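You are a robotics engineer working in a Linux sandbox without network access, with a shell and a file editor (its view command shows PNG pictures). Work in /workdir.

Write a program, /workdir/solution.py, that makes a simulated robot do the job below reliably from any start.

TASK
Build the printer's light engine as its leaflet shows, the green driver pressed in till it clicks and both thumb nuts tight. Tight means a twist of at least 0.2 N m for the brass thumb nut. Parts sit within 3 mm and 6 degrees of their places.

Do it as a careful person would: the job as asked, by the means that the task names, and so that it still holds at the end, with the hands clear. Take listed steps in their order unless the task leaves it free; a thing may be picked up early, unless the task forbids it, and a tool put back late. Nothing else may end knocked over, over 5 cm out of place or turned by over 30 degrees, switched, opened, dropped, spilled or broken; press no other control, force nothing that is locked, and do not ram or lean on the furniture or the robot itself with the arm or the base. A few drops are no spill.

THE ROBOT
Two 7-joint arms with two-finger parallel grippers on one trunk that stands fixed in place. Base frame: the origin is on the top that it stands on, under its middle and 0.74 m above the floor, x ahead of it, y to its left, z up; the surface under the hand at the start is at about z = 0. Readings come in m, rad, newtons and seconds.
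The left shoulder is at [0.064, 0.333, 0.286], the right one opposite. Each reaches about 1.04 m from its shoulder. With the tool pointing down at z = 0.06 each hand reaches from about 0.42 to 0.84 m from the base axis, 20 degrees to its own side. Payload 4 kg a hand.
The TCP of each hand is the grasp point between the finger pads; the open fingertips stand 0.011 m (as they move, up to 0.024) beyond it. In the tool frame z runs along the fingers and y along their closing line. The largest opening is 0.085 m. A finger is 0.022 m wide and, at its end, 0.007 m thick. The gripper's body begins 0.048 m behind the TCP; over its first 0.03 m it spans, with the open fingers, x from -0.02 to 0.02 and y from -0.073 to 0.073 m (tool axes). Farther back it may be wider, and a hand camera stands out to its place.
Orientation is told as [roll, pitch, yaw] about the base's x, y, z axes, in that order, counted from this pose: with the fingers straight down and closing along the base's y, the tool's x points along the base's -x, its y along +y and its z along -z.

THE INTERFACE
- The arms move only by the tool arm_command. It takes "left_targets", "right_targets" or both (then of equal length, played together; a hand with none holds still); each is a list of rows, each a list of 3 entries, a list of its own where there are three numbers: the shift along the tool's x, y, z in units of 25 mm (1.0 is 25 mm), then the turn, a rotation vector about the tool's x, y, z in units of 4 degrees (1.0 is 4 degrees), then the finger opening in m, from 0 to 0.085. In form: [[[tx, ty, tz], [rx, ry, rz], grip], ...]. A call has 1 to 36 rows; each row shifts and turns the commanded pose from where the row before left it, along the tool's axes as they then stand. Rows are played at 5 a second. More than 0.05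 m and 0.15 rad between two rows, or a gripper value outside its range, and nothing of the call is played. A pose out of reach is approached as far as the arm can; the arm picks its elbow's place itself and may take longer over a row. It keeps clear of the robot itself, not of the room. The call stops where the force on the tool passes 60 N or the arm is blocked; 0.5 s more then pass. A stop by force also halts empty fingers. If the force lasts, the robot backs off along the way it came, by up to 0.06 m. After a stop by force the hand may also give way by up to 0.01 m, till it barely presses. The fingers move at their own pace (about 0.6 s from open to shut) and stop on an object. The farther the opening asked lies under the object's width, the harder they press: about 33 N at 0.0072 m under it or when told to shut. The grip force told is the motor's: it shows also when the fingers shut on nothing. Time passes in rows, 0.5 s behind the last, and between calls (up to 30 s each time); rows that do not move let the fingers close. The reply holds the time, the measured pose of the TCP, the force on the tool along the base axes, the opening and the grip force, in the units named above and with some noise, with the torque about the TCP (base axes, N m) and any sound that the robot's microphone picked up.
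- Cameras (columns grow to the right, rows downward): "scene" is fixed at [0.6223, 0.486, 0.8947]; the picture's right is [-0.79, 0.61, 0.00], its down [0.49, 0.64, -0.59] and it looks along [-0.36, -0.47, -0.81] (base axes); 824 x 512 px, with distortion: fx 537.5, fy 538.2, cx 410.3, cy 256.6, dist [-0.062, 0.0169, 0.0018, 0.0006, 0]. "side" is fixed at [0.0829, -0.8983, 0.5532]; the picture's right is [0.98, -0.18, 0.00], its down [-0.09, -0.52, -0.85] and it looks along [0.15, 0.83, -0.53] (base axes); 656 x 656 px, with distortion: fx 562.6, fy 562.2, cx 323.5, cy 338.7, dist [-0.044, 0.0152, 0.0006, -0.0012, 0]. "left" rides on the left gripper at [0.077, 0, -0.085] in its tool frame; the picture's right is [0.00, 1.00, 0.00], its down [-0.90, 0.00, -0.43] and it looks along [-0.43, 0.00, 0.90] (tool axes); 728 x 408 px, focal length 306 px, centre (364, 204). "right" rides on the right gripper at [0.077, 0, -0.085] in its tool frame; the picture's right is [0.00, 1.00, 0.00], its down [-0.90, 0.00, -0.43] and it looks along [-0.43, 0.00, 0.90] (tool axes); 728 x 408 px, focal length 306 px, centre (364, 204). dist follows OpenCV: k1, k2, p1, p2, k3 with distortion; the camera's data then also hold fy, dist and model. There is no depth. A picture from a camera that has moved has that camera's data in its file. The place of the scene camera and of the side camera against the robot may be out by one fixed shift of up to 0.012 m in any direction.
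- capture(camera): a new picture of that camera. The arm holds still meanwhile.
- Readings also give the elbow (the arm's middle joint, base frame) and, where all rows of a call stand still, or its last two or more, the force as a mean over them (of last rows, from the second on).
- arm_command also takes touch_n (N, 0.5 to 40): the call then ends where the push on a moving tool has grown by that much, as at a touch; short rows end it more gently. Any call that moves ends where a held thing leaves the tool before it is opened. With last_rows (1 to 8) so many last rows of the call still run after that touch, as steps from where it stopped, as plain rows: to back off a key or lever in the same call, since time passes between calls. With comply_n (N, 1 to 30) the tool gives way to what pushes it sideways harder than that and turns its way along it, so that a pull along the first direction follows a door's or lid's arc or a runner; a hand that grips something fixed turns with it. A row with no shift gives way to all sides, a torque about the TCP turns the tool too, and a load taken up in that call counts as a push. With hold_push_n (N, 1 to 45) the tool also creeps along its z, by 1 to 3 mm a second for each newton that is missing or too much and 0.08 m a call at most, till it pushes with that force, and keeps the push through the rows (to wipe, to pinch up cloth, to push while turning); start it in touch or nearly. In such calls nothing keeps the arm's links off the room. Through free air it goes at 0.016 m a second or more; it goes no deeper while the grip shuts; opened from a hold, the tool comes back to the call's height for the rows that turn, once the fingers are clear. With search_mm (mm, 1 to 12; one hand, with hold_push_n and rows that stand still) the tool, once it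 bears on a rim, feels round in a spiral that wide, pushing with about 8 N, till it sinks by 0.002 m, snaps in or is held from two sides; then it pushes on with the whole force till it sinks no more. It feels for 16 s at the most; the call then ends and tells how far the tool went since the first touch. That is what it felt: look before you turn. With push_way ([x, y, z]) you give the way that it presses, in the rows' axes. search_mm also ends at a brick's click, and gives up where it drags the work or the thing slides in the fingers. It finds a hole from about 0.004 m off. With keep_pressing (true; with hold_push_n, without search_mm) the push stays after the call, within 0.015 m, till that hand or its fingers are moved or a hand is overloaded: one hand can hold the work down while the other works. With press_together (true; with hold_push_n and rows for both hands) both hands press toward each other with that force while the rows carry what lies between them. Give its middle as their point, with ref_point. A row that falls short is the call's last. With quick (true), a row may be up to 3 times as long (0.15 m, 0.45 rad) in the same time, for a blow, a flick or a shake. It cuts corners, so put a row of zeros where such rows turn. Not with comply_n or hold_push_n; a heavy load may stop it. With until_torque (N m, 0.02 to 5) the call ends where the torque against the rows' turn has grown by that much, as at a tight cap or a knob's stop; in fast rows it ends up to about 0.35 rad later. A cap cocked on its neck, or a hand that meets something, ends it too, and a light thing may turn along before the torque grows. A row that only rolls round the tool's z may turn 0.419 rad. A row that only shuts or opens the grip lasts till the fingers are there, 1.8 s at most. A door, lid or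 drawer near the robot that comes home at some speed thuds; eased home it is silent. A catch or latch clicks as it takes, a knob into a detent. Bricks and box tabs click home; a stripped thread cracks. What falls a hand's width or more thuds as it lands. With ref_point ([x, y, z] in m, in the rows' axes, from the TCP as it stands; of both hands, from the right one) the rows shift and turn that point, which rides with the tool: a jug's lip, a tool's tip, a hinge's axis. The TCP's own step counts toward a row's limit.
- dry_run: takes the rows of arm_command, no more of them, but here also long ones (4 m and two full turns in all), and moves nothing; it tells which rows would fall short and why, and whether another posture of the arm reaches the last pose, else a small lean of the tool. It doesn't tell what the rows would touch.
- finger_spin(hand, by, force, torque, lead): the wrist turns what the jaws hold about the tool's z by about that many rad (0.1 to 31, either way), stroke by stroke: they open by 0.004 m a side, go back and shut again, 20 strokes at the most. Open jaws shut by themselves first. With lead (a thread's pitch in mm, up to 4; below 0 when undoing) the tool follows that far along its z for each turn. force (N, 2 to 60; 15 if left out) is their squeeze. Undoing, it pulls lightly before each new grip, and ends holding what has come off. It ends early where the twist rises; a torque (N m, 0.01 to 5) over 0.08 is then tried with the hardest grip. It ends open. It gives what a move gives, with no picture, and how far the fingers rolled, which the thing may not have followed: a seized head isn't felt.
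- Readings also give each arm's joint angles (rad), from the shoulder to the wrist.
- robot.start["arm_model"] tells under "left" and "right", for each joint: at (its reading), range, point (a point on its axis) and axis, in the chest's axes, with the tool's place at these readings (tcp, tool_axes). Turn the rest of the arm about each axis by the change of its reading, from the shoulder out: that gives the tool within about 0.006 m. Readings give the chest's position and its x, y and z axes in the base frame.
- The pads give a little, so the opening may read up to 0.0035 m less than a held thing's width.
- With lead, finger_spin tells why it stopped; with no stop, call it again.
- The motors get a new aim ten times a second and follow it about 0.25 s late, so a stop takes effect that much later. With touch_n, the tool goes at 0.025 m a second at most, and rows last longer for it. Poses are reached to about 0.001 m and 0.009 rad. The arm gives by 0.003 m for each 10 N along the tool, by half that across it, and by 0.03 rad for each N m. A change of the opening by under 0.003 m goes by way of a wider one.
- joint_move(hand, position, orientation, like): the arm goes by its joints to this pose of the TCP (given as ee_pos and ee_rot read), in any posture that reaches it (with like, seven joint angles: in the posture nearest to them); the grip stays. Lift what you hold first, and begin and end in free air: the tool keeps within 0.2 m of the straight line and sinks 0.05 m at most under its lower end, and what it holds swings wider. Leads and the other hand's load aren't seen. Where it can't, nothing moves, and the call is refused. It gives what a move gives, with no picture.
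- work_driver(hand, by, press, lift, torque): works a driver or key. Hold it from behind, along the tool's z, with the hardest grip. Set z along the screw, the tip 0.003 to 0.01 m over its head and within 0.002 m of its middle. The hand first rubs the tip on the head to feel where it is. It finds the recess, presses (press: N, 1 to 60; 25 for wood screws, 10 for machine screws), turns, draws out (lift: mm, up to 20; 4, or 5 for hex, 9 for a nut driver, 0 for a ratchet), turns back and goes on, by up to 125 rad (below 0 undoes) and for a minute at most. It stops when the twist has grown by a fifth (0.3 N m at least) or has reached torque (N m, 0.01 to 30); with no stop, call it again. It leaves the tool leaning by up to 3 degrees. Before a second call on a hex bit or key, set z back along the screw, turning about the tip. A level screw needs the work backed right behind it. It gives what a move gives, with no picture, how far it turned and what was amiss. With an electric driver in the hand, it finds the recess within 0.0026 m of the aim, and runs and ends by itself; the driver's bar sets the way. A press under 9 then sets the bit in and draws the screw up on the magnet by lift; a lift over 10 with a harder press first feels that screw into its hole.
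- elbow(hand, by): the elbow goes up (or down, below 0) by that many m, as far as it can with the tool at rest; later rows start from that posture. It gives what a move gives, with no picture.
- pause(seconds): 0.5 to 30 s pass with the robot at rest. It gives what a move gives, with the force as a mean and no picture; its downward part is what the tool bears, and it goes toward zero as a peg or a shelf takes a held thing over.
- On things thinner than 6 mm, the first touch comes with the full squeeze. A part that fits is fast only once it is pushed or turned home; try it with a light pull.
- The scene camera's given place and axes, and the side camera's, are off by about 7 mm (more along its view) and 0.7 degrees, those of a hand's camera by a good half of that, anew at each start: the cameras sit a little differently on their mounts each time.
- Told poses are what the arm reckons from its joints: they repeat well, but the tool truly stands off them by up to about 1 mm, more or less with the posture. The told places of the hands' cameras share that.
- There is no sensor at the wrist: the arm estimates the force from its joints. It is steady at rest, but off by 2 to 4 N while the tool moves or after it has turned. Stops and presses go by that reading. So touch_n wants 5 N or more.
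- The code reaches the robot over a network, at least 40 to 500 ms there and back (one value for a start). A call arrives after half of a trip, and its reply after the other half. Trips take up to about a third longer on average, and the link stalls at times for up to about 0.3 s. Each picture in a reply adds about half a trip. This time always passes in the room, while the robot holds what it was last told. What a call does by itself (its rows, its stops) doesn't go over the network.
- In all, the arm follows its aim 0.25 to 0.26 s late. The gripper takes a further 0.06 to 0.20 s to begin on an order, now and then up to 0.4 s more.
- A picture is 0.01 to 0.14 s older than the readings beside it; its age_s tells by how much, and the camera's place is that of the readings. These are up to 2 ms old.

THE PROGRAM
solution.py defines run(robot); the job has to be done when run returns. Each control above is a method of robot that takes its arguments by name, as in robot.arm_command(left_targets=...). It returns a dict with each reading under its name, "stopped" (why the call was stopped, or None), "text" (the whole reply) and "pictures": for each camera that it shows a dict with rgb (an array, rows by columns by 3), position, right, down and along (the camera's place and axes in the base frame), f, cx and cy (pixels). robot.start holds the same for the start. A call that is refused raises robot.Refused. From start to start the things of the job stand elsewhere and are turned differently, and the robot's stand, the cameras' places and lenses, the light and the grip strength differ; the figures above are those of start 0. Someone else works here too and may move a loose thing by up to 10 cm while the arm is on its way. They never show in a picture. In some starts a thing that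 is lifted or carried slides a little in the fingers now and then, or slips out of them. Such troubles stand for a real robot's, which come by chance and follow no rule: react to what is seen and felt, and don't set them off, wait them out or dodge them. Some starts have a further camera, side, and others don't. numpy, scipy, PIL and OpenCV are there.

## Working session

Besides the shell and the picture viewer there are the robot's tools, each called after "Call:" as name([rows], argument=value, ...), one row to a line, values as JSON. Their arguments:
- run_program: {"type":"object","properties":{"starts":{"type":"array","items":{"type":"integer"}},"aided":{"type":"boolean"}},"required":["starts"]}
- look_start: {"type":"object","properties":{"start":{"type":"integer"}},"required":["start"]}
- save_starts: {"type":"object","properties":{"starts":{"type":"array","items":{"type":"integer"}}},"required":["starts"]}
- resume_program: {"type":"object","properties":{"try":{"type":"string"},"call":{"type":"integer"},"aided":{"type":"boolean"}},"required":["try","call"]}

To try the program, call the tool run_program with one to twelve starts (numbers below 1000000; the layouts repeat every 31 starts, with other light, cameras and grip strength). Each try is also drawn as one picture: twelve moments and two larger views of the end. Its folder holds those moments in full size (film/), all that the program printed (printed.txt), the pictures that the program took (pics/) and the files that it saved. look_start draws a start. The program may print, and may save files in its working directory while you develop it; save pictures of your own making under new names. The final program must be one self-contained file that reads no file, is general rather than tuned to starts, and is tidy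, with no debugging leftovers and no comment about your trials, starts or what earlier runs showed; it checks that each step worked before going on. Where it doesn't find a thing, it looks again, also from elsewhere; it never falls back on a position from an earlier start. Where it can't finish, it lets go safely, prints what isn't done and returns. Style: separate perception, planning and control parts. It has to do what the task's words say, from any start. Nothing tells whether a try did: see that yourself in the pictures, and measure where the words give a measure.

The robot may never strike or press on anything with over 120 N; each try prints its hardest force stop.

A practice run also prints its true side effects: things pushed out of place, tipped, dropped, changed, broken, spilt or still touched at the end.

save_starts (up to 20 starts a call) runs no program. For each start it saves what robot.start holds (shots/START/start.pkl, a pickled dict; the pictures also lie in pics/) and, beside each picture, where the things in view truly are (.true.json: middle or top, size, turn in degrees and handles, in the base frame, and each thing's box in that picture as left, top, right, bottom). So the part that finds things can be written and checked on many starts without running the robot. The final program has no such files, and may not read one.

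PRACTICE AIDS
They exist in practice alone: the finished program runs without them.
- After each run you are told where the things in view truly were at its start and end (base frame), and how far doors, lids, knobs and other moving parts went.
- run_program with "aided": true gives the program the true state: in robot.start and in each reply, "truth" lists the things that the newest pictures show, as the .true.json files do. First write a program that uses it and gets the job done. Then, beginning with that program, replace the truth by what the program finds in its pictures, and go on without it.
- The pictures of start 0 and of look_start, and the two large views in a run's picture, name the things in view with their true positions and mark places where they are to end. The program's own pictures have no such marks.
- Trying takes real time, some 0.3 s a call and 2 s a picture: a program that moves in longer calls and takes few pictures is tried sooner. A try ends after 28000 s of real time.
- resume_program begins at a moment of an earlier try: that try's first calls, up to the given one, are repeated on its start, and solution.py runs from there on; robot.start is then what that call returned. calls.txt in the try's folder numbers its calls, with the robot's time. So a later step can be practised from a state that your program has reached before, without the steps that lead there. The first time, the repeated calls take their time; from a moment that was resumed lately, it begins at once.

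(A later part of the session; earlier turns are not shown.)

```bash
cd /workdir && ls -la . src dev runs && wc -l src/*.py && cat src/00_head.py src/10_shape.py
```

```text
.:
total 72
drwxr-xr-x  9 agent agent  4096 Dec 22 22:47 .
drwxr-xr-x 22 root  root   4096 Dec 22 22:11 ..
drwxr-xr-x  2 agent agent  4096 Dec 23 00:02 dev
drwxr-xr-x  2 agent agent  4096 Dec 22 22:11 pics
drwxr-xr-x 34 agent agent  4096 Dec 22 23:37 runs
drwxr-xr-x 22 agent agent  4096 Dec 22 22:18 shots
-rw-r--r--  1 agent agent 33973 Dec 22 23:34 solution.py
drwxr-xr-x  2 agent agent  4096 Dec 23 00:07 src
drwxr-xr-x  3 agent agent  4096 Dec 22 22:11 start0
drwxr-xr-x  2 agent agent  4096 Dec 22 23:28 v

dev:
total 4872
drwxr-xr-x 2 agent agent   4096 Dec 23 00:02 .
drwxr-xr-x 9 agent agent   4096 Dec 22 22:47 ..
-rw-r--r-- 1 agent agent    933 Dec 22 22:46 a1.py
-rw-r--r-- 1 agent agent    579 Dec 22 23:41 a10.py
-rw-r--r-- 1 agent agent   1127 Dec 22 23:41 a11.py
-rw-r--r-- 1 agent agent   1172 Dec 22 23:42 a12.py
-rw-r--r-- 1 agent agent   1563 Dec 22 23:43 a13.py
-rw-r--r-- 1 agent agent   1342 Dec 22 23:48 a14.py
-rw-r--r-- 1 agent agent   1004 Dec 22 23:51 a15.py
-rw-r--r-- 1 agent agent   1401 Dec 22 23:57 a16.py
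-rw-r--r-- 1 agent agent    383 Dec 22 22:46 a2.py
-rw-r--r-- 1 agent agent    356 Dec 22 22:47 a3.py
-rw-r--r-- 1 agent agent    809 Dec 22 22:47 a4.py
-rw-r--r-- 1 agent agent    812 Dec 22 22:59 a5.py
-rw-r--r-- 1 agent agent   1700 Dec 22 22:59 a6.py
-rw-r--r-- 1 agent agent    581 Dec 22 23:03 a7.py
-rw-r--r-- 1 agent agent   2179 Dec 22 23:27 a8.py
-rw-r--r-- 1 agent agent    561 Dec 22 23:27 a9.py
-rw-r--r-- 1 agent agent   2213 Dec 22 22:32 ba0.py
-rw-r--r-- 1 agent agent   1506 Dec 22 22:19 base0.py
-rw-r--r-- 1 agent agent    624 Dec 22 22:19 cams.py
-rw-r--r-- 1 agent agent   4443 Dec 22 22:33 core0.py
-rw-r--r-- 1 agent agent   1995 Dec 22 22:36 dims.py
-rw-r--r-- 1 agent agent   3351 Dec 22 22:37 dims2.py
-rw-r--r-- 1 agent agent    534 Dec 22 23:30 fake.py
-rw-r--r-- 1 agent agent   1867 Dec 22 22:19 layouts.py
-rw-r--r-- 1 agent agent   4799 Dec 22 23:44 lib.py
-rw-r--r-- 1 agent agent   1688 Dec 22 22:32 load0.py
-rw-r--r-- 1 agent agent   2203 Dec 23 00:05 p1.py
-rw-r--r-- 1 agent agent 398394 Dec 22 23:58 scene0.pkl
-rw-r--r-- 1 agent agent 398394 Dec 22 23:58 scene1.pkl
-rw-r--r-- 1 agent agent 398394 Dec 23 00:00 scene11.pkl
-rw-r--r-- 1 agent agent 398394 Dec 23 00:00 scene14.pkl
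-rw-r--r-- 1 agent agent 398394 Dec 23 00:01 scene15.pkl
-rw-r--r-- 1 agent agent 398394 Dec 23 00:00 scene16.pkl
-rw-r--r-- 1 agent agent 398394 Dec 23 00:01 scene17.pkl
-rw-r--r-- 1 agent agent 398394 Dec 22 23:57 scene2.pkl
-rw-r--r-- 1 agent agent 398394 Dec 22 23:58 scene3.pkl
-rw-r--r-- 1 agent agent 398394 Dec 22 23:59 scene5.pkl
-rw-r--r-- 1 agent agent 398226 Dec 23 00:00 scene8.pkl
-rw-r--r-- 1 agent agent 398394 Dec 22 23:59 scene9.pkl
-rw-r--r-- 1 agent agent    698 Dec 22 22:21 sheet.py
-rw-r--r-- 1 agent agent    742 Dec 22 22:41 t_chain.py
-rw-r--r-- 1 agent agent   1465 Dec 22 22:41 x1.py
-rw-r--r-- 1 agent agent    892 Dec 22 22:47 x2.py
-rw-r--r-- 1 agent agent   1322 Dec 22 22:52 x3.py
-rw-r--r-- 1 agent agent    632 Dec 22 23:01 x4.py
-rw-r--r-- 1 agent agent    662 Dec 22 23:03 x5.py
-rw-r--r-- 1 agent agent    610 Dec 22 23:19 x6.py
-rw-r--r-- 1 agent agent   1335 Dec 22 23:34 x7.py
-rw-r--r-- 1 agent agent   1863 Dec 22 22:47 x_base.py
-rw-r--r-- 1 agent agent   2586 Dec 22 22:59 x_vis.py

runs:
total 136
drwxr-xr-x 34 agent agent 4096 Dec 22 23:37 .
drwxr-xr-x  9 agent agent 4096 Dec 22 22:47 ..
drwxr-xr-x  4 agent agent 4096 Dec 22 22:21 003_start0
drwxr-xr-x  4 agent agent 4096 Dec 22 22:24 004_start0
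drwxr-xr-x  4 agent agent 4096 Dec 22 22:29 005_start0
drwxr-xr-x  4 agent agent 4096 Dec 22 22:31 006_start0
drwxr-xr-x  4 agent agent 4096 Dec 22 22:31 006_start6
drwxr-xr-x  4 agent agent 4096 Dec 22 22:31 006_start8
drwxr-xr-x  4 agent agent 4096 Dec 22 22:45 007_start0
drwxr-xr-x  4 agent agent 4096 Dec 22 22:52 008_start0
drwxr-xr-x  4 agent agent 4096 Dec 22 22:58 009_start0
drwxr-xr-x  4 agent agent 4096 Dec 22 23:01 010_start0
drwxr-xr-x  4 agent agent 4096 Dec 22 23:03 011_start0
drwxr-xr-x  4 agent agent 4096 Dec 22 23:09 012_start0
drwxr-xr-x  4 agent agent 4096 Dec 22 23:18 013_start0
drwxr-xr-x  4 agent agent 4096 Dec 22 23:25 014_start0
drwxr-xr-x  4 agent agent 4096 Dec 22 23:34 015_start1
drwxr-xr-x  4 agent agent 4096 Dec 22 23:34 015_start14
drwxr-xr-x  4 agent agent 4096 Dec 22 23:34 015_start17
drwxr-xr-x  4 agent agent 4096 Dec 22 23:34 015_start2
drwxr-xr-x  4 agent agent 4096 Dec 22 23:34 015_start5
drwxr-xr-x  4 agent agent 4096 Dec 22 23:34 015_start9
drwxr-xr-x  4 agent agent 4096 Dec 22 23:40 016_start0
drwxr-xr-x  4 agent agent 4096 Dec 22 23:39 016_start1
drwxr-xr-x  4 agent agent 4096 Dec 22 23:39 016_start11
drwxr-xr-x  4 agent agent 4096 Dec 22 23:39 016_start14
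drwxr-xr-x  4 agent agent 4096 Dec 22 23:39 016_start15
drwxr-xr-x  4 agent agent 4096 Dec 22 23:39 016_start16
drwxr-xr-x  4 agent agent 4096 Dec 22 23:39 016_start17
drwxr-xr-x  4 agent agent 4096 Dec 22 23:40 016_start2
drwxr-xr-x  4 agent agent 4096 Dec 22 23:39 016_start3
drwxr-xr-x  4 agent agent 4096 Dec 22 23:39 016_start5
drwxr-xr-x  4 agent agent 4096 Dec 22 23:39 016_start8
drwxr-xr-x  4 agent agent 4096 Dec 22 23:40 016_start9

src:
total 76
drwxr-xr-x 2 agent agent 4096 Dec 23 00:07 .
drwxr-xr-x 9 agent agent 4096 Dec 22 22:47 ..
-rw-r--r-- 1 agent agent 2877 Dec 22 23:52 00_head.py
-rw-r--r-- 1 agent agent 5798 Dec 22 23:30 10_shape.py
-rw-r--r-- 1 agent agent 6064 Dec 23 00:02 15_things.py
-rw-r--r-- 1 agent agent 7680 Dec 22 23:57 20_fit.py
-rw-r--r-- 1 agent agent 3798 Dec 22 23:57 22_table.py
-rw-r--r-- 1 agent agent 6806 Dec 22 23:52 24_find.py
-rw-r--r-- 1 agent agent 3528 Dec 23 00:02 26_scene.py
-rw-r--r-- 1 agent agent 3521 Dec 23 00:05 30_chain.py
-rw-r--r-- 1 agent agent 7370 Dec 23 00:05 32_room.py
-rw-r--r-- 1 agent agent 7243 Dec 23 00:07 34_plan.py
-rw-r--r-- 1 agent agent 1842 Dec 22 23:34 40_arm.py
  106 src/00_head.py
  120 src/10_shape.py
  138 src/15_things.py
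  161 src/20_fit.py
   78 src/22_table.py
  132 src/24_find.py
   86 src/26_scene.py
   67 src/30_chain.py
  154 src/32_room.py
  168 src/34_plan.py
   51 src/40_arm.py
 1261 total
"""Builds the printer's light engine as its leaflet shows.

The file has five parts: geometry, shapes, perception, planning and control.
Lengths are in m, angles in rad, and poses are 4 x 4 matrices in the base frame.
"""
import dataclasses
import functools
import itertools

import cv2
import numpy as np
from scipy import ndimage
from scipy.optimize import least_squares
from scipy.spatial import ConvexHull, distance_matrix
from scipy.spatial.transform import Rotation

MM = 0.001
DEG = np.pi / 180
HANDS = ("left", "right")


# =============================================================================
# GEOMETRY
# =============================================================================

def pose(x=0.0, y=0.0, z=0.0, yaw=0.0):
    c, s = np.cos(yaw), np.sin(yaw)
    return np.array([[c, -s, 0, x], [s, c, 0, y], [0, 0, 1, z], [0, 0, 0, 1.0]])


def twist(shift=(0, 0, 0), turn=(0, 0, 0)):
    """The pose made of a shift and a rotation vector."""
    frame = np.eye(4)
    frame[:3, :3] = cv2.Rodrigues(np.array(turn, float))[0]
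    frame[:3, 3] = shift
    return frame


def inverse(frame):
    back = np.eye(4)
    back[:3, :3] = frame[:3, :3].T
    back[:3, 3] = -frame[:3, :3].T @ frame[:3, 3]
    return back


def apply(frame, points):
    return np.asarray(points, float) @ frame[:3, :3].T + frame[:3, 3]


def raised(frame, height):
    return pose(z=height) @ frame


def heading(frame):
    return np.arctan2(frame[1, 0], frame[0, 0])


def turn_of(frame):
    return Rotation.from_matrix(frame[:3, :3]).as_rotvec()


def distance(first, second):
    return np.linalg.norm(first[:3, 3] - second[:3, 3])


def angle_between(first, second):
    return np.linalg.norm(turn_of(inverse(first) @ second))


def wrap(angle, period=2 * np.pi):
    return (angle + period / 2) % period - period / 2


def unit(vectors):
    return vectors / np.maximum(np.linalg.norm(vectors, axis=-1, keepdims=True), 1e-12)


def lattice(*ranges):
    return np.stack(np.meshgrid(*ranges), axis=-1).reshape(-1, len(ranges))


def prism_distance(beside, above):
    """The distance from an upright solid, given how far beside it and how far above it a point is."""
    return (np.hypot(np.maximum(beside, 0), np.maximum(above, 0))
            + np.minimum(np.maximum(beside, above), 0))


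def beads(start, end, radius):
    """Balls, as rows of x, y, z and radius, that fill a rod."""
    count = int(np.ceil(np.linalg.norm(np.subtract(end, start)) / (0.7 * radius))) + 1
    return np.c_[np.linspace(start, end, count), np.full(count, radius)]


def moved_balls(frame, balls):
    return np.c_[apply(frame, balls[:, :3]), balls[:, 3]]


TOOL_DOWN = np.diag([-1.0, 1.0, -1.0, 1.0])


def told_tool(reading, hand):
    frame = twist(reading[hand + "_ee_pos"])
    frame[:3, :3] = Rotation.from_euler("xyz", reading[hand + "_ee_rot"]).as_matrix()
    return frame @ TOOL_DOWN


# =============================================================================
# SHAPES
# =============================================================================

class Shape:
    """A rigid thing as boxes and upright cylinders, with the edges that a camera sees of it.

    The building methods take millimetres.
    """

    def __init__(self, spacing=2.5):
        self.spacing = spacing
        self.points = np.zeros((0, 3))
        self.tangents = np.zeros((0, 3))
        self.boxes = []
        self.cylinders = []

    def _add(self, points, tangents):
        self.points = np.vstack([self.points, points * MM])
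        self.tangents = np.vstack([self.tangents, unit(tangents)])
        return self

    def line(self, start, end):
        start, span = np.array(start, float), np.subtract(end, start)
        count = max(1, int(np.linalg.norm(span) / self.spacing))
        along = (np.arange(count)[:, None] + 0.75) / (count + 0.5)
        return self._add(start + along * span, np.tile(span, (count, 1)))

    def rectangle(self, x, y, z, length, width):
        corners = [(x + i * length / 2, y + j * width / 2, z)
                   for i, j in ((1, 1), (-1, 1), (-1, -1), (1, -1))]
        for start, end in zip(corners, corners[1:] + corners[:1]):
            self.line(start, end)
        return self

    def circle(self, x, y, z, diameter):
        count = max(12, int(1.5 * np.pi * diameter / self.spacing))
        angles = np.arange(count) * 2 * np.pi / count
        c, s = np.cos(angles), np.sin(angles)
        return self._add(np.c_[x + diameter / 2 * c, y + diameter / 2 * s, z + 0 * c],
                         np.c_[-s, c, 0 * c])

    def solid(self, x, y, bottom, top, length, width):
        """A box that hides what is behind it, but whose edges aren't used."""
        self.boxes.append(np.array([[x - length / 2, y - width / 2, bottom],
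                                    [x + length / 2, y + width / 2, top]]) * MM)
        return self

    def cage(self, x, y, bottom, top, length, width):
        """The twelve edges of a box."""
        for i, j in itertools.product((-0.5, 0.5), repeat=2):
            self.line((x + i * length, y + j * width, bottom), (x + i * length, y + j * width, top))
        return self.rectangle(x, y, bottom, length, width).rectangle(x, y, top, length, width)

    def box(self, *measures):
        return self.solid(*measures).cage(*measures)

    def walls(self, x, y, bottom, top, length, width, wall):
        """Four walls round an open well."""
        for side in (-0.5, 0.5):
            self.solid(x + side * (length - wall), y, bottom, top, wall, width)
            self.solid(x, y + side * (width - wall), bottom, top, length, wall)
        return self.cage(x, y, bottom, top, length, width)

    def cylinder(self, x, y, bottom, top, diameter):
        self.cylinders.append(np.array([x, y, bottom, top, diameter / 2]) * MM)
        return self

    def radius(self):
        return np.linalg.norm(self.points, axis=1).max()

    def edges(self, eye):
        """Points and tangents of all edges, with the cylinders' outlines as seen from the eye."""
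        points, tangents = [self.points], [self.tangents]
        for x, y, bottom, top, radius in self.cylinders:
            distance = np.hypot(eye[0] - x, eye[1] - y)
            if distance < 1.5 * radius:
                continue
            heights = np.arange(bottom + 1.5 * MM, top - MM, self.spacing * MM)
            for side in (-1, 1):
                angle = np.arctan2(eye[1] - y, eye[0] - x) + side * np.arccos(radius / distance)
                points.append(np.c_[0 * heights + x + radius * np.cos(angle),
                                    0 * heights + y + radius * np.sin(angle), heights])
                tangents.append(np.tile([0.0, 0.0, 1.0], (len(heights), 1)))
        return np.vstack(points), np.vstack(tangents)

    def hides(self, points, eye, margin):
        """Which points the solids, grown by the margin, hide from the eye."""
        rays = eye - points
        rays[np.abs(rays) < 1e-9] = 1e-9
        hidden = np.zeros(len(points), bool)
        for low, high in self.boxes:
            first, second = (low - margin - points) / rays, (high + margin - points) / rays
            enter = np.minimum(first, second).max(axis=1)
            leave = np.maximum(first, second).min(axis=1)
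            hidden |= np.maximum(enter, 0) < np.minimum(leave, 1)
        for x, y, bottom, top, radius in self.cylinders:
            offset = points[:, :2] - (x, y)
            square = (rays[:, :2] ** 2).sum(axis=1)
            nearest = -(offset * rays[:, :2]).sum(axis=1) / square
            half = np.sqrt(np.maximum(
                nearest ** 2 - ((offset ** 2).sum(axis=1) - (radius + margin) ** 2) / square, 0))
            first = (bottom - margin - points[:, 2]) / rays[:, 2]
            second = (top + margin - points[:, 2]) / rays[:, 2]
            enter = np.maximum(nearest - half, np.minimum(first, second))
            leave = np.minimum(nearest + half, np.maximum(first, second))
            hidden |= np.maximum(enter, 0) < np.minimum(leave, 1)
        return hidden

    def distance(self, points):
        """How far each point is from the nearest solid."""
        distances = []
        for low, high in self.boxes:
            beyond = np.maximum(low - points, points - high)
            distances.append(prism_distance(prism_distance(beyond[:, 0], beyond[:, 1]), beyond[:, 2]))
        for x, y, bottom, top, radius in self.cylinders:
            distances.append(prism_distance(np.hypot(points[:, 0] - x, points[:, 1] - y) - radius,
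                                            np.maximum(bottom - points[:, 2], points[:, 2] - top)))
        return np.min(distances, axis=0)
```

```bash
cd /workdir && cat src/15_things.py src/20_fit.py
```

```text
def fingertip(width):
    """How far the fingertips stand beyond the TCP at this opening."""
    return np.sqrt(0.0575 ** 2 - (width / 2 - 0.0057) ** 2) - 0.033


def finger_shape(width):
    shape, tip, half = Shape(), fingertip(width) / MM, width / 2 / MM
    for side in (-1, 1):
        shape.solid(0, side * (half + 3.7), tip - 37.5, tip, 22, 7.4)
        shape.solid(0, side * (half + 11), tip - 45, tip - 3, 15, 9)
        shape.solid(0, side * (half + 9), tip - 70, tip - 36, 30, 18)
        shape.solid(0, side * (half + 28), tip - 70, tip - 42, 30, 30)
    return shape.solid(0, 0, -80, -36, 40, 146)


def pad_shape():
    """The edges of the fully opened pads."""
    shape = Shape(1)
    for side in (-1, 1):
        for x, y in ((-11, 42.8), (11, 42.8), (11, 49.4)):
            shape.line((x, side * y, -26), (x, side * y, 6.7))
        shape.line((-7, side * 42.7, 10.9), (7, side * 42.7, 10.9))
        shape.line((10, side * 43.9, 9), (10, side * 49, 9))
        shape.line((11, side * 44.2, -26.5), (11, side * 49.5, -26.5))
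    return shape


def sink_shape():
    shape = Shape()
    shape.solid(0, 0, 0, 6, 220, 194).rectangle(0, 0, 6, 220.1, 194)
    shape.solid(0, 0, 0, 34, 215.1, 109.7).rectangle(0, 0, 34, 215.1, 109.7)
    for side in (-1, 1):
        shape.cylinder(side * 64, 28, 34, 53, 5).cylinder(side * 64, -28, 34, 53, 5)
        shape.cylinder(side * 94, 0, 34, 88, 6)
    shape.walls(0, -78, 6, 18, 52.8, 24.8, 1.5).rectangle(0, -78, 16.7, 46.6, 18.6)
    shape.walls(0, 79.4, 6, 16.8, 67.9, 32.6, 1.5).rectangle(0, 79.4, 15.5, 62, 26.4)
    return shape.rectangle(-68, -78, 6.2, 50.2, 24.1)


def bar_shape():
    shape = Shape(2).box(0, 0, 0, 8.3, 142, 31.8).rectangle(0, 0, 8.5, 116.7, 28.2)
    for x in (-42, 0, 42):
        shape.rectangle(x, 0, 9.2, 10.2, 10.2)
    return shape.circle(-64, 0, 8.3, 6).circle(64, 0, 8.3, 6)


def holder_shape():
    shape = Shape(2).box(0, 0, 0, 10, 142, 36)
    for x in (-42, 0, 42):
        shape.circle(x, 0, 10, 28.65)
    return shape.circle(-64, 0, 10, 5.6).circle(64, 0, 10, 5.6)


def lens_shape():
    shape = Shape(1.5).cylinder(0, 0, 2.9, 23.8, 28)
    return shape.circle(0, 0, 2.9, 28).circle(0, 0, 23.8, 28.1).circle(0, 0, 23.8, 24.9)


def fan_shape():
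    return Shape(2).box(0, 0, 0.6, 60, 59.5, 24.7)


def driver_shape():
    shape = Shape(2).box(0, 0, 2, 41.1, 46, 18)
    for side in (-9, 9):
        label = [(-20.1, side, 16.9), (20.1, side, 16.9), (20.1, side, 37.1), (-20.1, side, 37.1)]
        for start, end in zip(label, label[1:] + label[:1]):
            shape.line(start, end)
    return shape


def hood_shape():
    shape = Shape(3).walls(0, 0, 0, 44.6, 154.3, 104.1, 2.7).solid(0, 0, 4.8, 44.8, 150, 3)
    shape.rectangle(0, 0, 44.6, 148.8, 98.6).rectangle(0, 0, 0.2, 148.8, 98.6)
    for side in (-1, 1):
        for z in (4.8, 44.8):
            shape.line((-72, side * 1.5, z), (72, side * 1.5, z))
        shape.solid(side * 92.5, 0, 38, 44.8, 31, 27.7).circle(side * 94, 0, 44.8, 7.4)
        for z in (38, 44.8):
            shape.line((side * 108, -13.85, z), (side * 108, 13.85, z))
            for y in (-13.85, 13.85):
                shape.line((side * 78, y, z), (side * 108, y, z))
    return shape


def nut_shape():
    shape = Shape(1.5).cylinder(0, 0, 4.5, 15.2, 26.5)
    return shape.circle(0, 0, 4.5, 26.5).circle(0, 0, 15.2, 26.5).circle(0, 0, 15.2, 5.9)


@dataclasses.dataclass(eq=False)
class Kind:
    """What the leaflet and the parts themselves tell of one kind of part.

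    All parts but the heat sink look and fit the same after half a turn.
    """

    name: str
    shape: Shape
    top: float            # the height of its top face
    spots: np.ndarray     # points that show its colour
    colour: tuple         # the least and the most of its shade against the table's
    seats: tuple = ()     # its places on the heat sink
    holds: tuple = ()     # ways to hold it: turn in degrees; width, fingertip height and offset in mm
    hover: float = 0.0    # the height over its seat at which it is still free
    round: bool = False


def seats(xs, ys, z):
    return tuple(pose(x * MM, y * MM, z * MM) for y in ys for x in xs)


WHITE = (0.15, -0.04, -0.1), (0.9, 0.07, 0.04)
BLACK = (-1.8, -0.06, -0.09), (-0.25, 0.08, 0.08)
VIOLET = (-0.3, -0.02, 0.14), (0.45, 0.1, 0.35)
GREEN = (-0.5, -0.9, -0.6), (0.4, -0.25, -0.15)
BRASS = (-0.7, 0.0, -1.3), (0.9, 0.35, -0.25)

PADS = pad_shape()
ROBOT_FEET = (Shape().cylinder(60, 330, 0, 200, 96).cylinder(60, -330, 0, 200, 96)
              .cylinder(0, 0, 0, 95, 96).solid(-24, 0, 90, 120, 192, 68))
SINK = Kind("heat sink", sink_shape(), 0.034, lattice((-80, -40, 0, 40, 80), (-51, 0, 51), [34]) * MM, WHITE)
BAR = Kind("lamp bar", bar_shape(), 0.0085, lattice((-54, -21, 21, 54), (-8, 0, 8), [8]) * MM, WHITE,
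           seats([0], (28, -28), 34), [(0, 32, 2, x) for x in (0, 25, -25)], hover=0.023)
HOLDER = Kind("lens holder", holder_shape(), 0.01, lattice((-60, -21, 21, 60), (-11, 11), [10]) * MM, BLACK,
              seats([0], (28, -28), 43), [(0, 36, 2, x) for x in (0, 25, -25)], hover=0.015)
LENS = Kind("lens", lens_shape(), 0.024, lattice((-5, 0, 5), (-5, 0, 5), [26]) * MM, VIOLET,
            seats((0, -42, 42), (28, -28), 43.7), [(0, 28, 12, 0)], hover=0.014, round=True)
FAN = Kind("fan", fan_shape(), 0.06, lattice((-20, 0, 20), [0], (25, 40, 55)) * MM, BLACK,
           seats([0], [79.5], 6), [(0, 25, 40, 0), (90, 59.5, 40, 0)], hover=0.015)
DRIVER = Kind("driver", driver_shape(), 0.041, lattice((-16, -8, 0, 8, 16), (-3, 3), [39]) * MM, GREEN,
              seats([0], [-78], 6), [(90, 46, 22, 0), (0, 18, 29, 0)], hover=0.016)
HOOD = Kind("hood", hood_shape(), 0.045, lattice((-102, -83, 83, 102), (-8, 0, 8), [44]) * MM, BLACK,
            seats([0], [0], 34), [(0, 3, 30, -21), (0, 3, 30, 21)], hover=0.020)
NUT = Kind("thumb nut", nut_shape(), 0.015, lattice((-7, -5, 5, 7), (-5, 5), [14]) * MM, BRASS,
           seats((94, -94), [0], 79), [(0, 26.5, 4, 0)], hover=0.012, round=True)
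STEPS = (BAR, HOLDER, LENS, FAN, DRIVER, HOOD, NUT)

# =============================================================================
# PERCEPTION
# =============================================================================

MOUNT = twist((0.077, 0, -0.085), (0, -25.47 * DEG, 0)) @ pose(yaw=90 * DEG)


class Camera:
    """A hand camera. Its error is how it truly sits against the nominal mount."""

    def __init__(self, start, hand):
        self.hand = hand
        self.error = np.eye(4)
        self.offset = start["pictures"][hand]["position"] - (told_tool(start, hand) @ MOUNT)[:3, 3]


class View:
    """One picture of a hand camera."""

    def __init__(self, camera, picture, width):
        self.camera = camera
        self.rgb = picture["rgb"]
        self.image = cv2.GaussianBlur(self.rgb.astype(np.float32), (0, 0), 0.6)
        self.size = np.array(self.rgb.shape[1::-1])
        self.focal = picture["f"]
        self.centre = np.array([picture["cx"], picture["cy"]]) - 0.5
        axes = np.transpose([picture["right"], picture["down"], picture["along"]])
        self.told = twist(picture["position"] - camera.offset, turn_of(axes))
        self.tool = self.told @ inverse(MOUNT)
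        self.fingers = finger_shape(width)

    @property
    def pose(self):
        return self.told @ self.camera.error

    def beside_fingers(self):
        mask = np.ones(self.rgb.shape[:2], np.uint8)
        for box in self.fingers.boxes:
            corners = apply(inverse(self.pose) @ self.tool, list(itertools.product(*box.T)))
            cv2.fillConvexPoly(mask, cv2.convexHull(np.int32(self.pixels(corners))), 0)
        return cv2.erode(mask, np.ones((9, 9))) > 0

    def table(self):
        return bare_table(self.image, self.beside_fingers)

    def table_shade(self):
        shown = self.table if self.table.any() else self.beside_fingers
        return np.median(shade(self.image[shown][::7]), axis=0)

    def pixels(self, points):
        """Where points, given in the camera's axes, lie in the picture."""
        return points[..., :2] / np.maximum(points[..., 2:], MM) * self.focal + self.centre

    def shows(self, mask, points):
        """Which points, given in the base frame, lie on the marked pixels."""
        pixels = np.round(self.pixels(apply(inverse(self.pose), points))).astype(int)
        inside = np.clip(pixels, 0, self.size - 1)
        return mask[inside[..., 1], inside[..., 0]] & (inside == pixels).all(axis=-1)

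    def overlooks(self, points):
        """Which points it shows steeply from above."""
        steep = np.linalg.norm(points - self.pose[:3, 3], axis=-1) < 1.55 * self.pose[2, 3]
        return steep & self.shows(self.beside_fingers, points)

    def sample(self, pixels):
        pixels = pixels.astype(np.float32)
        return cv2.remap(self.image, pixels[..., 0], pixels[..., 1], cv2.INTER_LINEAR,
                         borderMode=cv2.BORDER_REPLICATE)


class Trace:
    """The edges of one thing as one view should show them, and the picture's edges near them."""

    def __init__(self, view, shape, place, hiders, reach):
        seen = inverse(view.pose) @ place
        eye = inverse(seen)[:3, 3]
        points, tangents = shape.edges(eye)
        free = ~shape.hides(points, eye, -0.15 * MM)
        pixels = view.pixels(apply(seen, points))
        shown = free & (pixels > 4).all(axis=1) & (pixels < view.size - 5).all(axis=1)
        shown &= apply(seen, points)[:, 2] > 0.02
        for other, where in hiders + ([] if shape is PADS else [(view.fingers, view.tool)]):
            into = inverse(where) @ place
            shown[shown] = ~other.hides(apply(into, points[shown]), apply(into, eye), 1.2 * MM)
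        self.share = shown.sum() / max(free.sum(), 1)
        self.points, self.pixels = points[shown], pixels[shown]
        ahead = view.pixels(apply(seen, self.points + tangents[shown] * shape.spacing * MM))
        along = unit(ahead - self.pixels)
        self.length = np.minimum(np.linalg.norm(ahead - self.pixels, axis=1) / 3, 1)
        self.across = along[:, ::-1] * (-1, 1)
        self.offset, self.strength = self._nearest_edges(view, along, reach)
        placed = apply(seen, self.points)
        slope = np.c_[self.across, -(self.across * placed[:, :2]).sum(axis=1) / placed[:, 2]]
        slope = slope * view.focal / placed[:, 2:] @ view.pose[:3, :3].T
        self.gradient = (slope[:, :, None] * np.c_[self.points, np.ones(len(slope))][:, None]).reshape(-1, 12)

    def _nearest_edges(self, view, along, reach):
        if not len(along):
            return np.zeros(0), np.zeros(0)
        steps = np.arange(-reach - 1, reach + 1.01, 0.5)
        line = self.pixels[:, None] + steps[:, None] * self.across[:, None]
        profile = sum(view.sample(line + k * along[:, None]) for k in (-1, 0, 1)) / 3
        contrast, steps = np.sqrt(((profile[:, 2:] - profile[:, :-2]) ** 2).mean(axis=2)), steps[2:-2]
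        before, here, after = contrast[:, :-2], contrast[:, 1:-1], contrast[:, 2:]
        merit = (here >= before) * (here > after) * here / (here + 8) * np.exp(-(steps / reach) ** 2)
        best = np.arange(len(merit)), merit.argmax(axis=1)
        found = merit[best] > 0
        fine = 0.25 * (before - after)[best] / np.minimum((before - 2 * here + after)[best], -1e-6)
        return np.where(found, steps[best[1]] + fine, 0), found * np.clip((here[best] - 1.5) / 6, 0, 1)

    def support(self):
        """The length of edge that the picture confirms."""
        return (self.length * self.strength * np.exp(-(self.offset / 1.0) ** 2)).sum()


def align(sights_at, spread, reaches):
    """Finds the parameters at which the things' edges lie on the pictures' edges.

    sights_at(parameters) lists (view, shape, place, hiders). Each parameter is expected to be
    zero, give or take its spread. The reaches tell how many pixels to search in each round.
    """
    spread = np.array(spread, float)
    scaled = np.zeros(len(spread))
    for reach in reaches:
        sights = sights_at(scaled * spread)
        traces = [Trace(*sight, reach) for sight in sights]
        nudged = [sights_at((scaled + 1e-5 * step) * spread) for step in np.eye(len(spread))]
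        slopes = np.vstack([
            trace.gradient @ np.array([(other[i][2] - sight[2])[:3].ravel() for other in nudged]).T
            for i, (trace, sight) in enumerate(zip(traces, sights))]) * 1e5
        offsets = np.concatenate([trace.offset for trace in traces])
        trust = np.concatenate([4 * trace.length * trace.strength for trace in traces])
        change = np.zeros(len(spread))
        for _ in range(5):
            weights = trust / (1 + ((offsets - slopes @ change) / (0.25 * reach)) ** 2) ** 2
            change = np.linalg.solve(slopes.T @ (slopes * weights[:, None]) + np.eye(len(spread)),
                                     slopes.T @ (weights * offsets) - scaled)
        scaled += change
    return scaled * spread


def agreement(sights):
    """Which share of the edges that should show does show."""
    traces = [Trace(*sight, 2) for sight in sights]
    return sum(trace.support() for trace in traces) / (sum(trace.length.sum() for trace in traces) + 2)


def fit(view, shape, place, spread, hiders=(), reaches=(4, 3, 2, 1.5)):
    """The pose near the given one that suits the picture best, and how well it does.

    The spread tells how far it may be off along and about its own axes.
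    """
    def sights_at(change):
        return [(view, shape, place @ twist(change[:3], change[3:]), list(hiders))]

    sights = sights_at(align(sights_at, spread, reaches))
    return sights[0][2], agreement(sights)
```

```bash
cd /workdir && cat src/22_table.py src/24_find.py src/26_scene.py
```

```text
def shade(colours):
    """The brightness, and red and blue against green, all on a log scale."""
    red, green, blue = np.moveaxis(np.log(colours + 8), -1, 0)
    return np.stack([green, red - green, blue - green], axis=-1)


def bare_table(image, usable):
    """Which pixels show the table: the largest plain grey patch, and those like it."""
    logs = np.log(cv2.GaussianBlur(image, (0, 0), 1.2) + 20)
    slope = np.hypot(cv2.Sobel(logs, -1, 1, 0), cv2.Sobel(logs, -1, 0, 1)).max(axis=2) / 8
    plain = cv2.morphologyEx(np.uint8(usable & (slope < 0.012)), cv2.MORPH_OPEN, np.ones((5, 5)))
    _, labels, measures, _ = cv2.connectedComponentsWithStats(plain, connectivity=4)
    areas = measures[:, cv2.CC_STAT_AREA]
    shades = {label: np.median(shade(image[labels == label][::5]), axis=0)
              for label in np.argsort(-areas) if label and areas[label] > 300}
    greys = [seen for seen in list(shades.values())[:3] if np.abs(seen[1:]).max() < 0.09]
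    return np.isin(labels, [label for label, seen in shades.items()
                            if greys and np.linalg.norm((seen - greys[0]) / (0.35, 0.025, 0.025)) < 1])


class Terrain:
    """Where the room is known to be free.

    A line of sight that ends on bare table is free. Elsewhere something as tall as the leaflet's
    stand may be, and beyond the outline of all that is known to be free, a wall.
    """

    CELL = 0.01
    CORNER = np.array([-0.5, -1.3])
    CELLS = (190, 260)
    LEVELS = np.arange(0, 0.29, 0.02)
    TALLEST = 0.30

    def __init__(self, free_points):
        self.grid = np.stack(np.indices(self.CELLS), axis=-1) * self.CELL + self.CORNER
        self.height = np.full(self.CELLS, self.TALLEST)
        self.free_points = np.array(free_points)[:, :2]
        self.outlines = self.walls = None
        self.settle([])

    def add(self, view):
        for level in self.LEVELS:
            shown = view.shows(view.table, np.dstack([self.grid, np.full(self.CELLS, level)]))
            self.height[shown] = np.minimum(self.height[shown], level)

    def settle(self, solids):
        """Works out the walls, and the outlines of what the known solids don't account for."""
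        self.walls = ConvexHull(np.vstack([self.free_points, self.grid[self.height == 0]])).equations
        ground = np.c_[self.grid.reshape(-1, 2), np.full(self.height.size, 5 * MM)]
        unknown = self.height > 0
        for shape, place in solids:
            unknown &= shape.distance(apply(inverse(place), ground)).reshape(self.CELLS) > 0.025
        unknown = ndimage.binary_opening(unknown, np.ones((5, 5)), border_value=1)
        taller = [unknown & (self.height > level) for level in self.LEVELS]
        self.outlines = np.array([ndimage.distance_transform_edt(~cells)
                                  - ndimage.distance_transform_edt(cells) for cells in taller]) * self.CELL

    def _cells(self, points):
        cells = np.round((points[:, :2] - self.CORNER) / self.CELL).astype(int)
        return tuple(np.clip(cells, 0, np.array(self.CELLS) - 1).T)

    def height_at(self, points):
        return self.height[self._cells(points)]

    def surrounds(self, shape, place):
        """Whether a fair part of the ground round a thing was seen to be bare table."""
        outline = shape.points * (1, 1, 0)
        return (self.height_at(apply(place, outline + 0.022 * unit(outline))) == 0).mean() > 0.15

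    def distance(self, points):
        """How far each point is from all unknown things on the table."""
        beside = self.outlines[(slice(None),) + self._cells(points)]
        return prism_distance(beside, points[:, 2] - self.LEVELS[:, None] - 0.02).min(axis=0)

    def wall_distance(self, points):
        return -(points[:, :2] @ self.walls[:, :2].T + self.walls[:, 2]).max(axis=1)


def edge_field(image, blur):
    """Each pixel's edge as a vector, up to 1 long, at twice the angle of its normal."""
    logs = np.log(cv2.GaussianBlur(image, (0, 0), blur) + 20)
    right, down = cv2.Sobel(logs, -1, 1, 0) / 8, cv2.Sobel(logs, -1, 0, 1) / 8
    field = doubled(np.stack([right, down], axis=-1)).mean(axis=2)
    return field / (np.linalg.norm(field, axis=2, keepdims=True) + 0.03 ** 2)


def doubled(vectors):
    x, y = vectors[..., 0], vectors[..., 1]
    return np.stack([x * x - y * y, 2 * x * y], axis=-1)


def best_shifts(view, shape, place, shifts, count):
    """The shifts, in the base frame, that bring the shape's edges best onto the picture's."""
    trace = Trace(view, shape, place, [], 1)
    points = apply(inverse(view.pose), apply(place, trace.points[::2]) + shifts[:, None])
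    pixels = np.clip(np.round(view.pixels(points)).astype(int), 0, view.size - 1)
    found = edge_field(view.image, 0.8)[pixels[..., 1], pixels[..., 0]]
    merit = (found * doubled(trace.across[::2])).sum(axis=(1, 2))
    return shifts[np.argsort(-merit)[:count]]


def find_pads(view):
    """Sets the camera's place on the hand by where the open fingers show in its picture."""
    fits = [fit(view, PADS, twist(shift) @ view.tool, [MM, MM, MM, 0, 0, 0])
            for shift in best_shifts(view, PADS, view.tool, lattice(*[np.arange(-13, 14) * MM] * 3), 8)]
    seeming, _ = max(fits, key=lambda found: found[1])
    view.camera.error = inverse(MOUNT) @ inverse(seeming) @ view.pose


def colour_match(view, kind, place):
    """From 0 to 1: how well the colour at this place suits the kind."""
    colours = view.sample(view.pixels(apply(inverse(view.pose) @ place, kind.spots))[None])[0]
    seen = np.median(shade(colours), axis=0) - view.table_shade
    return np.exp(-(((seen - np.clip(seen, *kind.colour)) / (0.2, 0.06, 0.06)) ** 2).sum())


@functools.lru_cache(maxsize=None)
def top_patterns(kind):
    """The cell size, and for each turn the edge field of the kind's top face."""
    shape = kind.shape
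    cell = 1.5 * MM if shape.radius < 0.07 else 2.5 * MM
    top = (shape.points[:, 2] > kind.top - 1.2 * MM) & (np.abs(shape.tangents[:, 2]) < 0.5)
    half = int(np.linalg.norm(shape.points[top, :2], axis=1).max() / cell) + 2
    patterns = []
    for yaw in np.linspace(0, np.pi, 1 if kind.round else int(1.2 * half), endpoint=False):
        pattern = np.zeros((2 * half + 1, 2 * half + 1, 2), np.float32)
        cells = np.round(apply(pose(yaw=yaw), shape.points[top])[:, :2] / cell).astype(int) + half
        normals = apply(pose(yaw=yaw + np.pi / 2), shape.tangents[top])
        np.add.at(pattern, tuple(cells.T), doubled(normals[:, 1::-1]) / top.sum())
        patterns.append((yaw, pattern))
    return cell, half, patterns


def likely_places(view, kind, low, high, count):
    """Poses between the two corners at which the picture shows something like the kind's top."""
    cell, half, patterns = top_patterns(kind)
    grid = np.moveaxis(np.indices(np.int32((high - low) / cell) + 2 * half + 1), 0, -1)
    grid = np.dstack([low + (grid - half) * cell, np.full(grid.shape[:2], kind.top)])
    field = edge_field(view.sample(view.pixels(apply(inverse(view.pose), grid))), 0.8)
    field *= view.shows(view.beside_fingers, grid)[..., None]
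    merit, turn = -1, 0
    for yaw, pattern in patterns:
        match = cv2.matchTemplate(field, pattern, cv2.TM_CCORR)
        merit, turn = np.maximum(merit, match), np.where(match > merit, yaw, turn)
    peaks = np.argwhere((merit == ndimage.maximum_filter(merit, 7)) & (merit > 0.12))
    peaks = sorted(map(tuple, peaks), key=merit.__getitem__, reverse=True)[:40 * count]
    places = [pose(*(low + np.multiply(peak, cell)), 0, turn[peak]) for peak in peaks]
    return [place for place in places if colour_match(view, kind, place) > 0.3][:count]


def on_table(kind, spread=3 * MM):
    """How far the pose of a thing that stands on the table may be off."""
    return [spread, spread, 0.3 * MM, 0, 0, 0 if kind.round else spread / 0.05]


class Sighting:
    """Something in one picture that may be a thing of this kind, standing on the table."""

    def __init__(self, view, kind, guess, hiders):
        self.view, self.kind = view, kind
        place, agreed = max((fit(view, kind.shape, guess @ pose(yaw=turn), on_table(kind), hiders)
                             for turn in ((0, np.pi) if kind is SINK else (0,))), key=lambda found: found[1])
        shown = min(Trace(view, kind.shape, place, [], 1).share / 0.7, 1)
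        self.sureness = agreed * shown * colour_match(view, kind, place)
        self.top = inverse(view.pose) @ raised(place, kind.top)
        self.place = self.place_if((0, 0, 0))

    def place_if(self, turn):
        """Where it stands if the camera is turned about the fingers by this much."""
        camera = self.view.tool @ twist(turn=turn) @ MOUNT @ self.view.camera.error
        top = camera @ self.top
        ray = top[:3, 3] - camera[:3, 3]
        x, y, _ = camera[:3, 3] + ray * (self.kind.top - camera[2, 3]) / ray[2]
        return pose(x, y, 0, heading(top))


def sightings_in(view, kind, low, high, hiders=()):
    """What the picture shows of this kind between the two corners, the surest first."""
    guesses = likely_places(view, kind, low, high, len(kind.seats) + 4)
    kept = []
    for sighting in sorted((Sighting(view, kind, guess, hiders) for guess in guesses),
                           key=lambda sighting: -sighting.sureness):
        if sighting.sureness > 0.3 and not overlaps(kind, sighting.place,
                                                    [(kind.shape, other.place) for other in kept]):
            kept.append(sighting)
    return kept


def overlaps(kind, place, solids):
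    """Whether, seen from above, a thing there would reach into the bounds of one of the solids."""
    points = apply(place, kind.shape.points * 0.7)
    for shape, where in solids:
        reach = np.abs(shape.points[shape.points[:, 2] < 0.02, :2]).max(axis=0)
        if (np.abs(apply(inverse(where), points)[:, :2]) < reach).all(axis=1).any():
            return True
    return False


def aim_cameras(cameras, groups):
    """Turns the cameras about the fingers so that the sightings in each group fall together."""
    def scatter(turns):
        turn = dict(zip(cameras, turns.reshape(-1, 3)))
        places = [np.array([one.place_if(turn[one.view.camera])[:2, 3] for one in group]) for group in groups]
        return np.concatenate([turns / 0.01] + [(xy - xy.mean(axis=0)).ravel() / (0.7 * MM) for xy in places])

    turns = least_squares(scatter, np.zeros(3 * len(cameras)), loss="soft_l1", x_scale=0.01).x
    for camera, turn in zip(cameras, turns.reshape(-1, 3)):
        camera.error = inverse(MOUNT) @ twist(turn=turn) @ MOUNT @ camera.error


@dataclasses.dataclass(eq=False)
class Thing:
    kind: Kind
    place: np.ndarray
    seat: np.ndarray = None    # its pose on the heat sink, once it sits there


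class Scene:
    """The things of the job, where they were last seen, and the terrain round them."""

    def __init__(self, start):
        free = [(x, y, 0) for x in (-0.2, 0.1) for y in (-0.395, 0.395)]
        free += [picture["position"] for picture in start["pictures"].values()]
        free += [start[hand + point] for hand in HANDS for point in ("_ee_pos", "_elbow")]
        self.terrain = Terrain(free)
        self.things = []

    @property
    def sink(self):
        return self.of(SINK)[0]

    def of(self, kind):
        return [thing for thing in self.things if thing.kind is kind]

    def lacking(self, kind):
        return max(len(kind.seats), 1) - len(self.of(kind))

    def solids(self, *left_out):
        return [(thing.kind.shape, thing.place) for thing in self.things if thing not in left_out]

    def settle(self):
        self.terrain.settle(self.solids() + [(ROBOT_FEET, np.eye(4))])

    def move_sink(self, place):
        self.sink.place = place
        for thing in self.things:
            if thing.seat is not None:
                thing.place = place @ thing.seat


class Survey:
    """Gathers the things that the scene lacks from pictures taken high over the table."""

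    def __init__(self, scene):
        self.scene = scene
        self.kinds = sorted(filter(scene.lacking, (SINK,) + STEPS), key=lambda kind: -kind.shape.radius)
        self.views, self.sightings = [], []

    def add(self, view):
        terrain = self.scene.terrain
        terrain.add(view)
        cells = np.c_[terrain.grid.reshape(-1, 2), np.zeros(terrain.height.size)]
        cells = cells[view.overlooks(cells) & view.shows(view.table, cells), :2]
        if len(cells) > 80:
            self.views.append(view)
            for kind in self.kinds:
                self.sightings += sightings_in(view, kind, cells.min(axis=0), cells.max(axis=0))

    def calibrate(self, cameras):
        aim_cameras(cameras, [group for _, group in self.groups(0.02)])
        for sighting in self.sightings:
            sighting.place = sighting.place_if((0, 0, 0))

    def groups(self, within=0.006):
        """The things found, each with its sightings."""
        found, solids = [], self.scene.solids()
        for kind in self.kinds:
            alike = [one for one in self.sightings if one.kind is kind]
            groups = [sorted((other for other in alike if distance(other.place, one.place) < within),
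                             key=lambda other: -other.sureness) for one in alike]
            wanted = len(found) + self.scene.lacking(kind)
            for group in sorted(groups, key=self.weight, reverse=True):
                place = group[0].place
                if (len(found) < wanted and self.weight(group) > 0.06 and not overlaps(kind, place, solids)
                        and self.scene.terrain.surrounds(kind.shape, place)):
                    found.append((Thing(kind, place), group))
                    solids.append((kind.shape, place))
        return found

    def weight(self, group):
        """The evidence of these sightings, less that of the pictures that lack one."""
        middle = raised(group[0].place, group[0].kind.top)[:3, 3]
        missed = {view for view in self.views if view.overlooks(middle)} - {one.view for one in group}
        return sum(one.sureness ** 4 for one in group) - 0.035 * len(missed)
```

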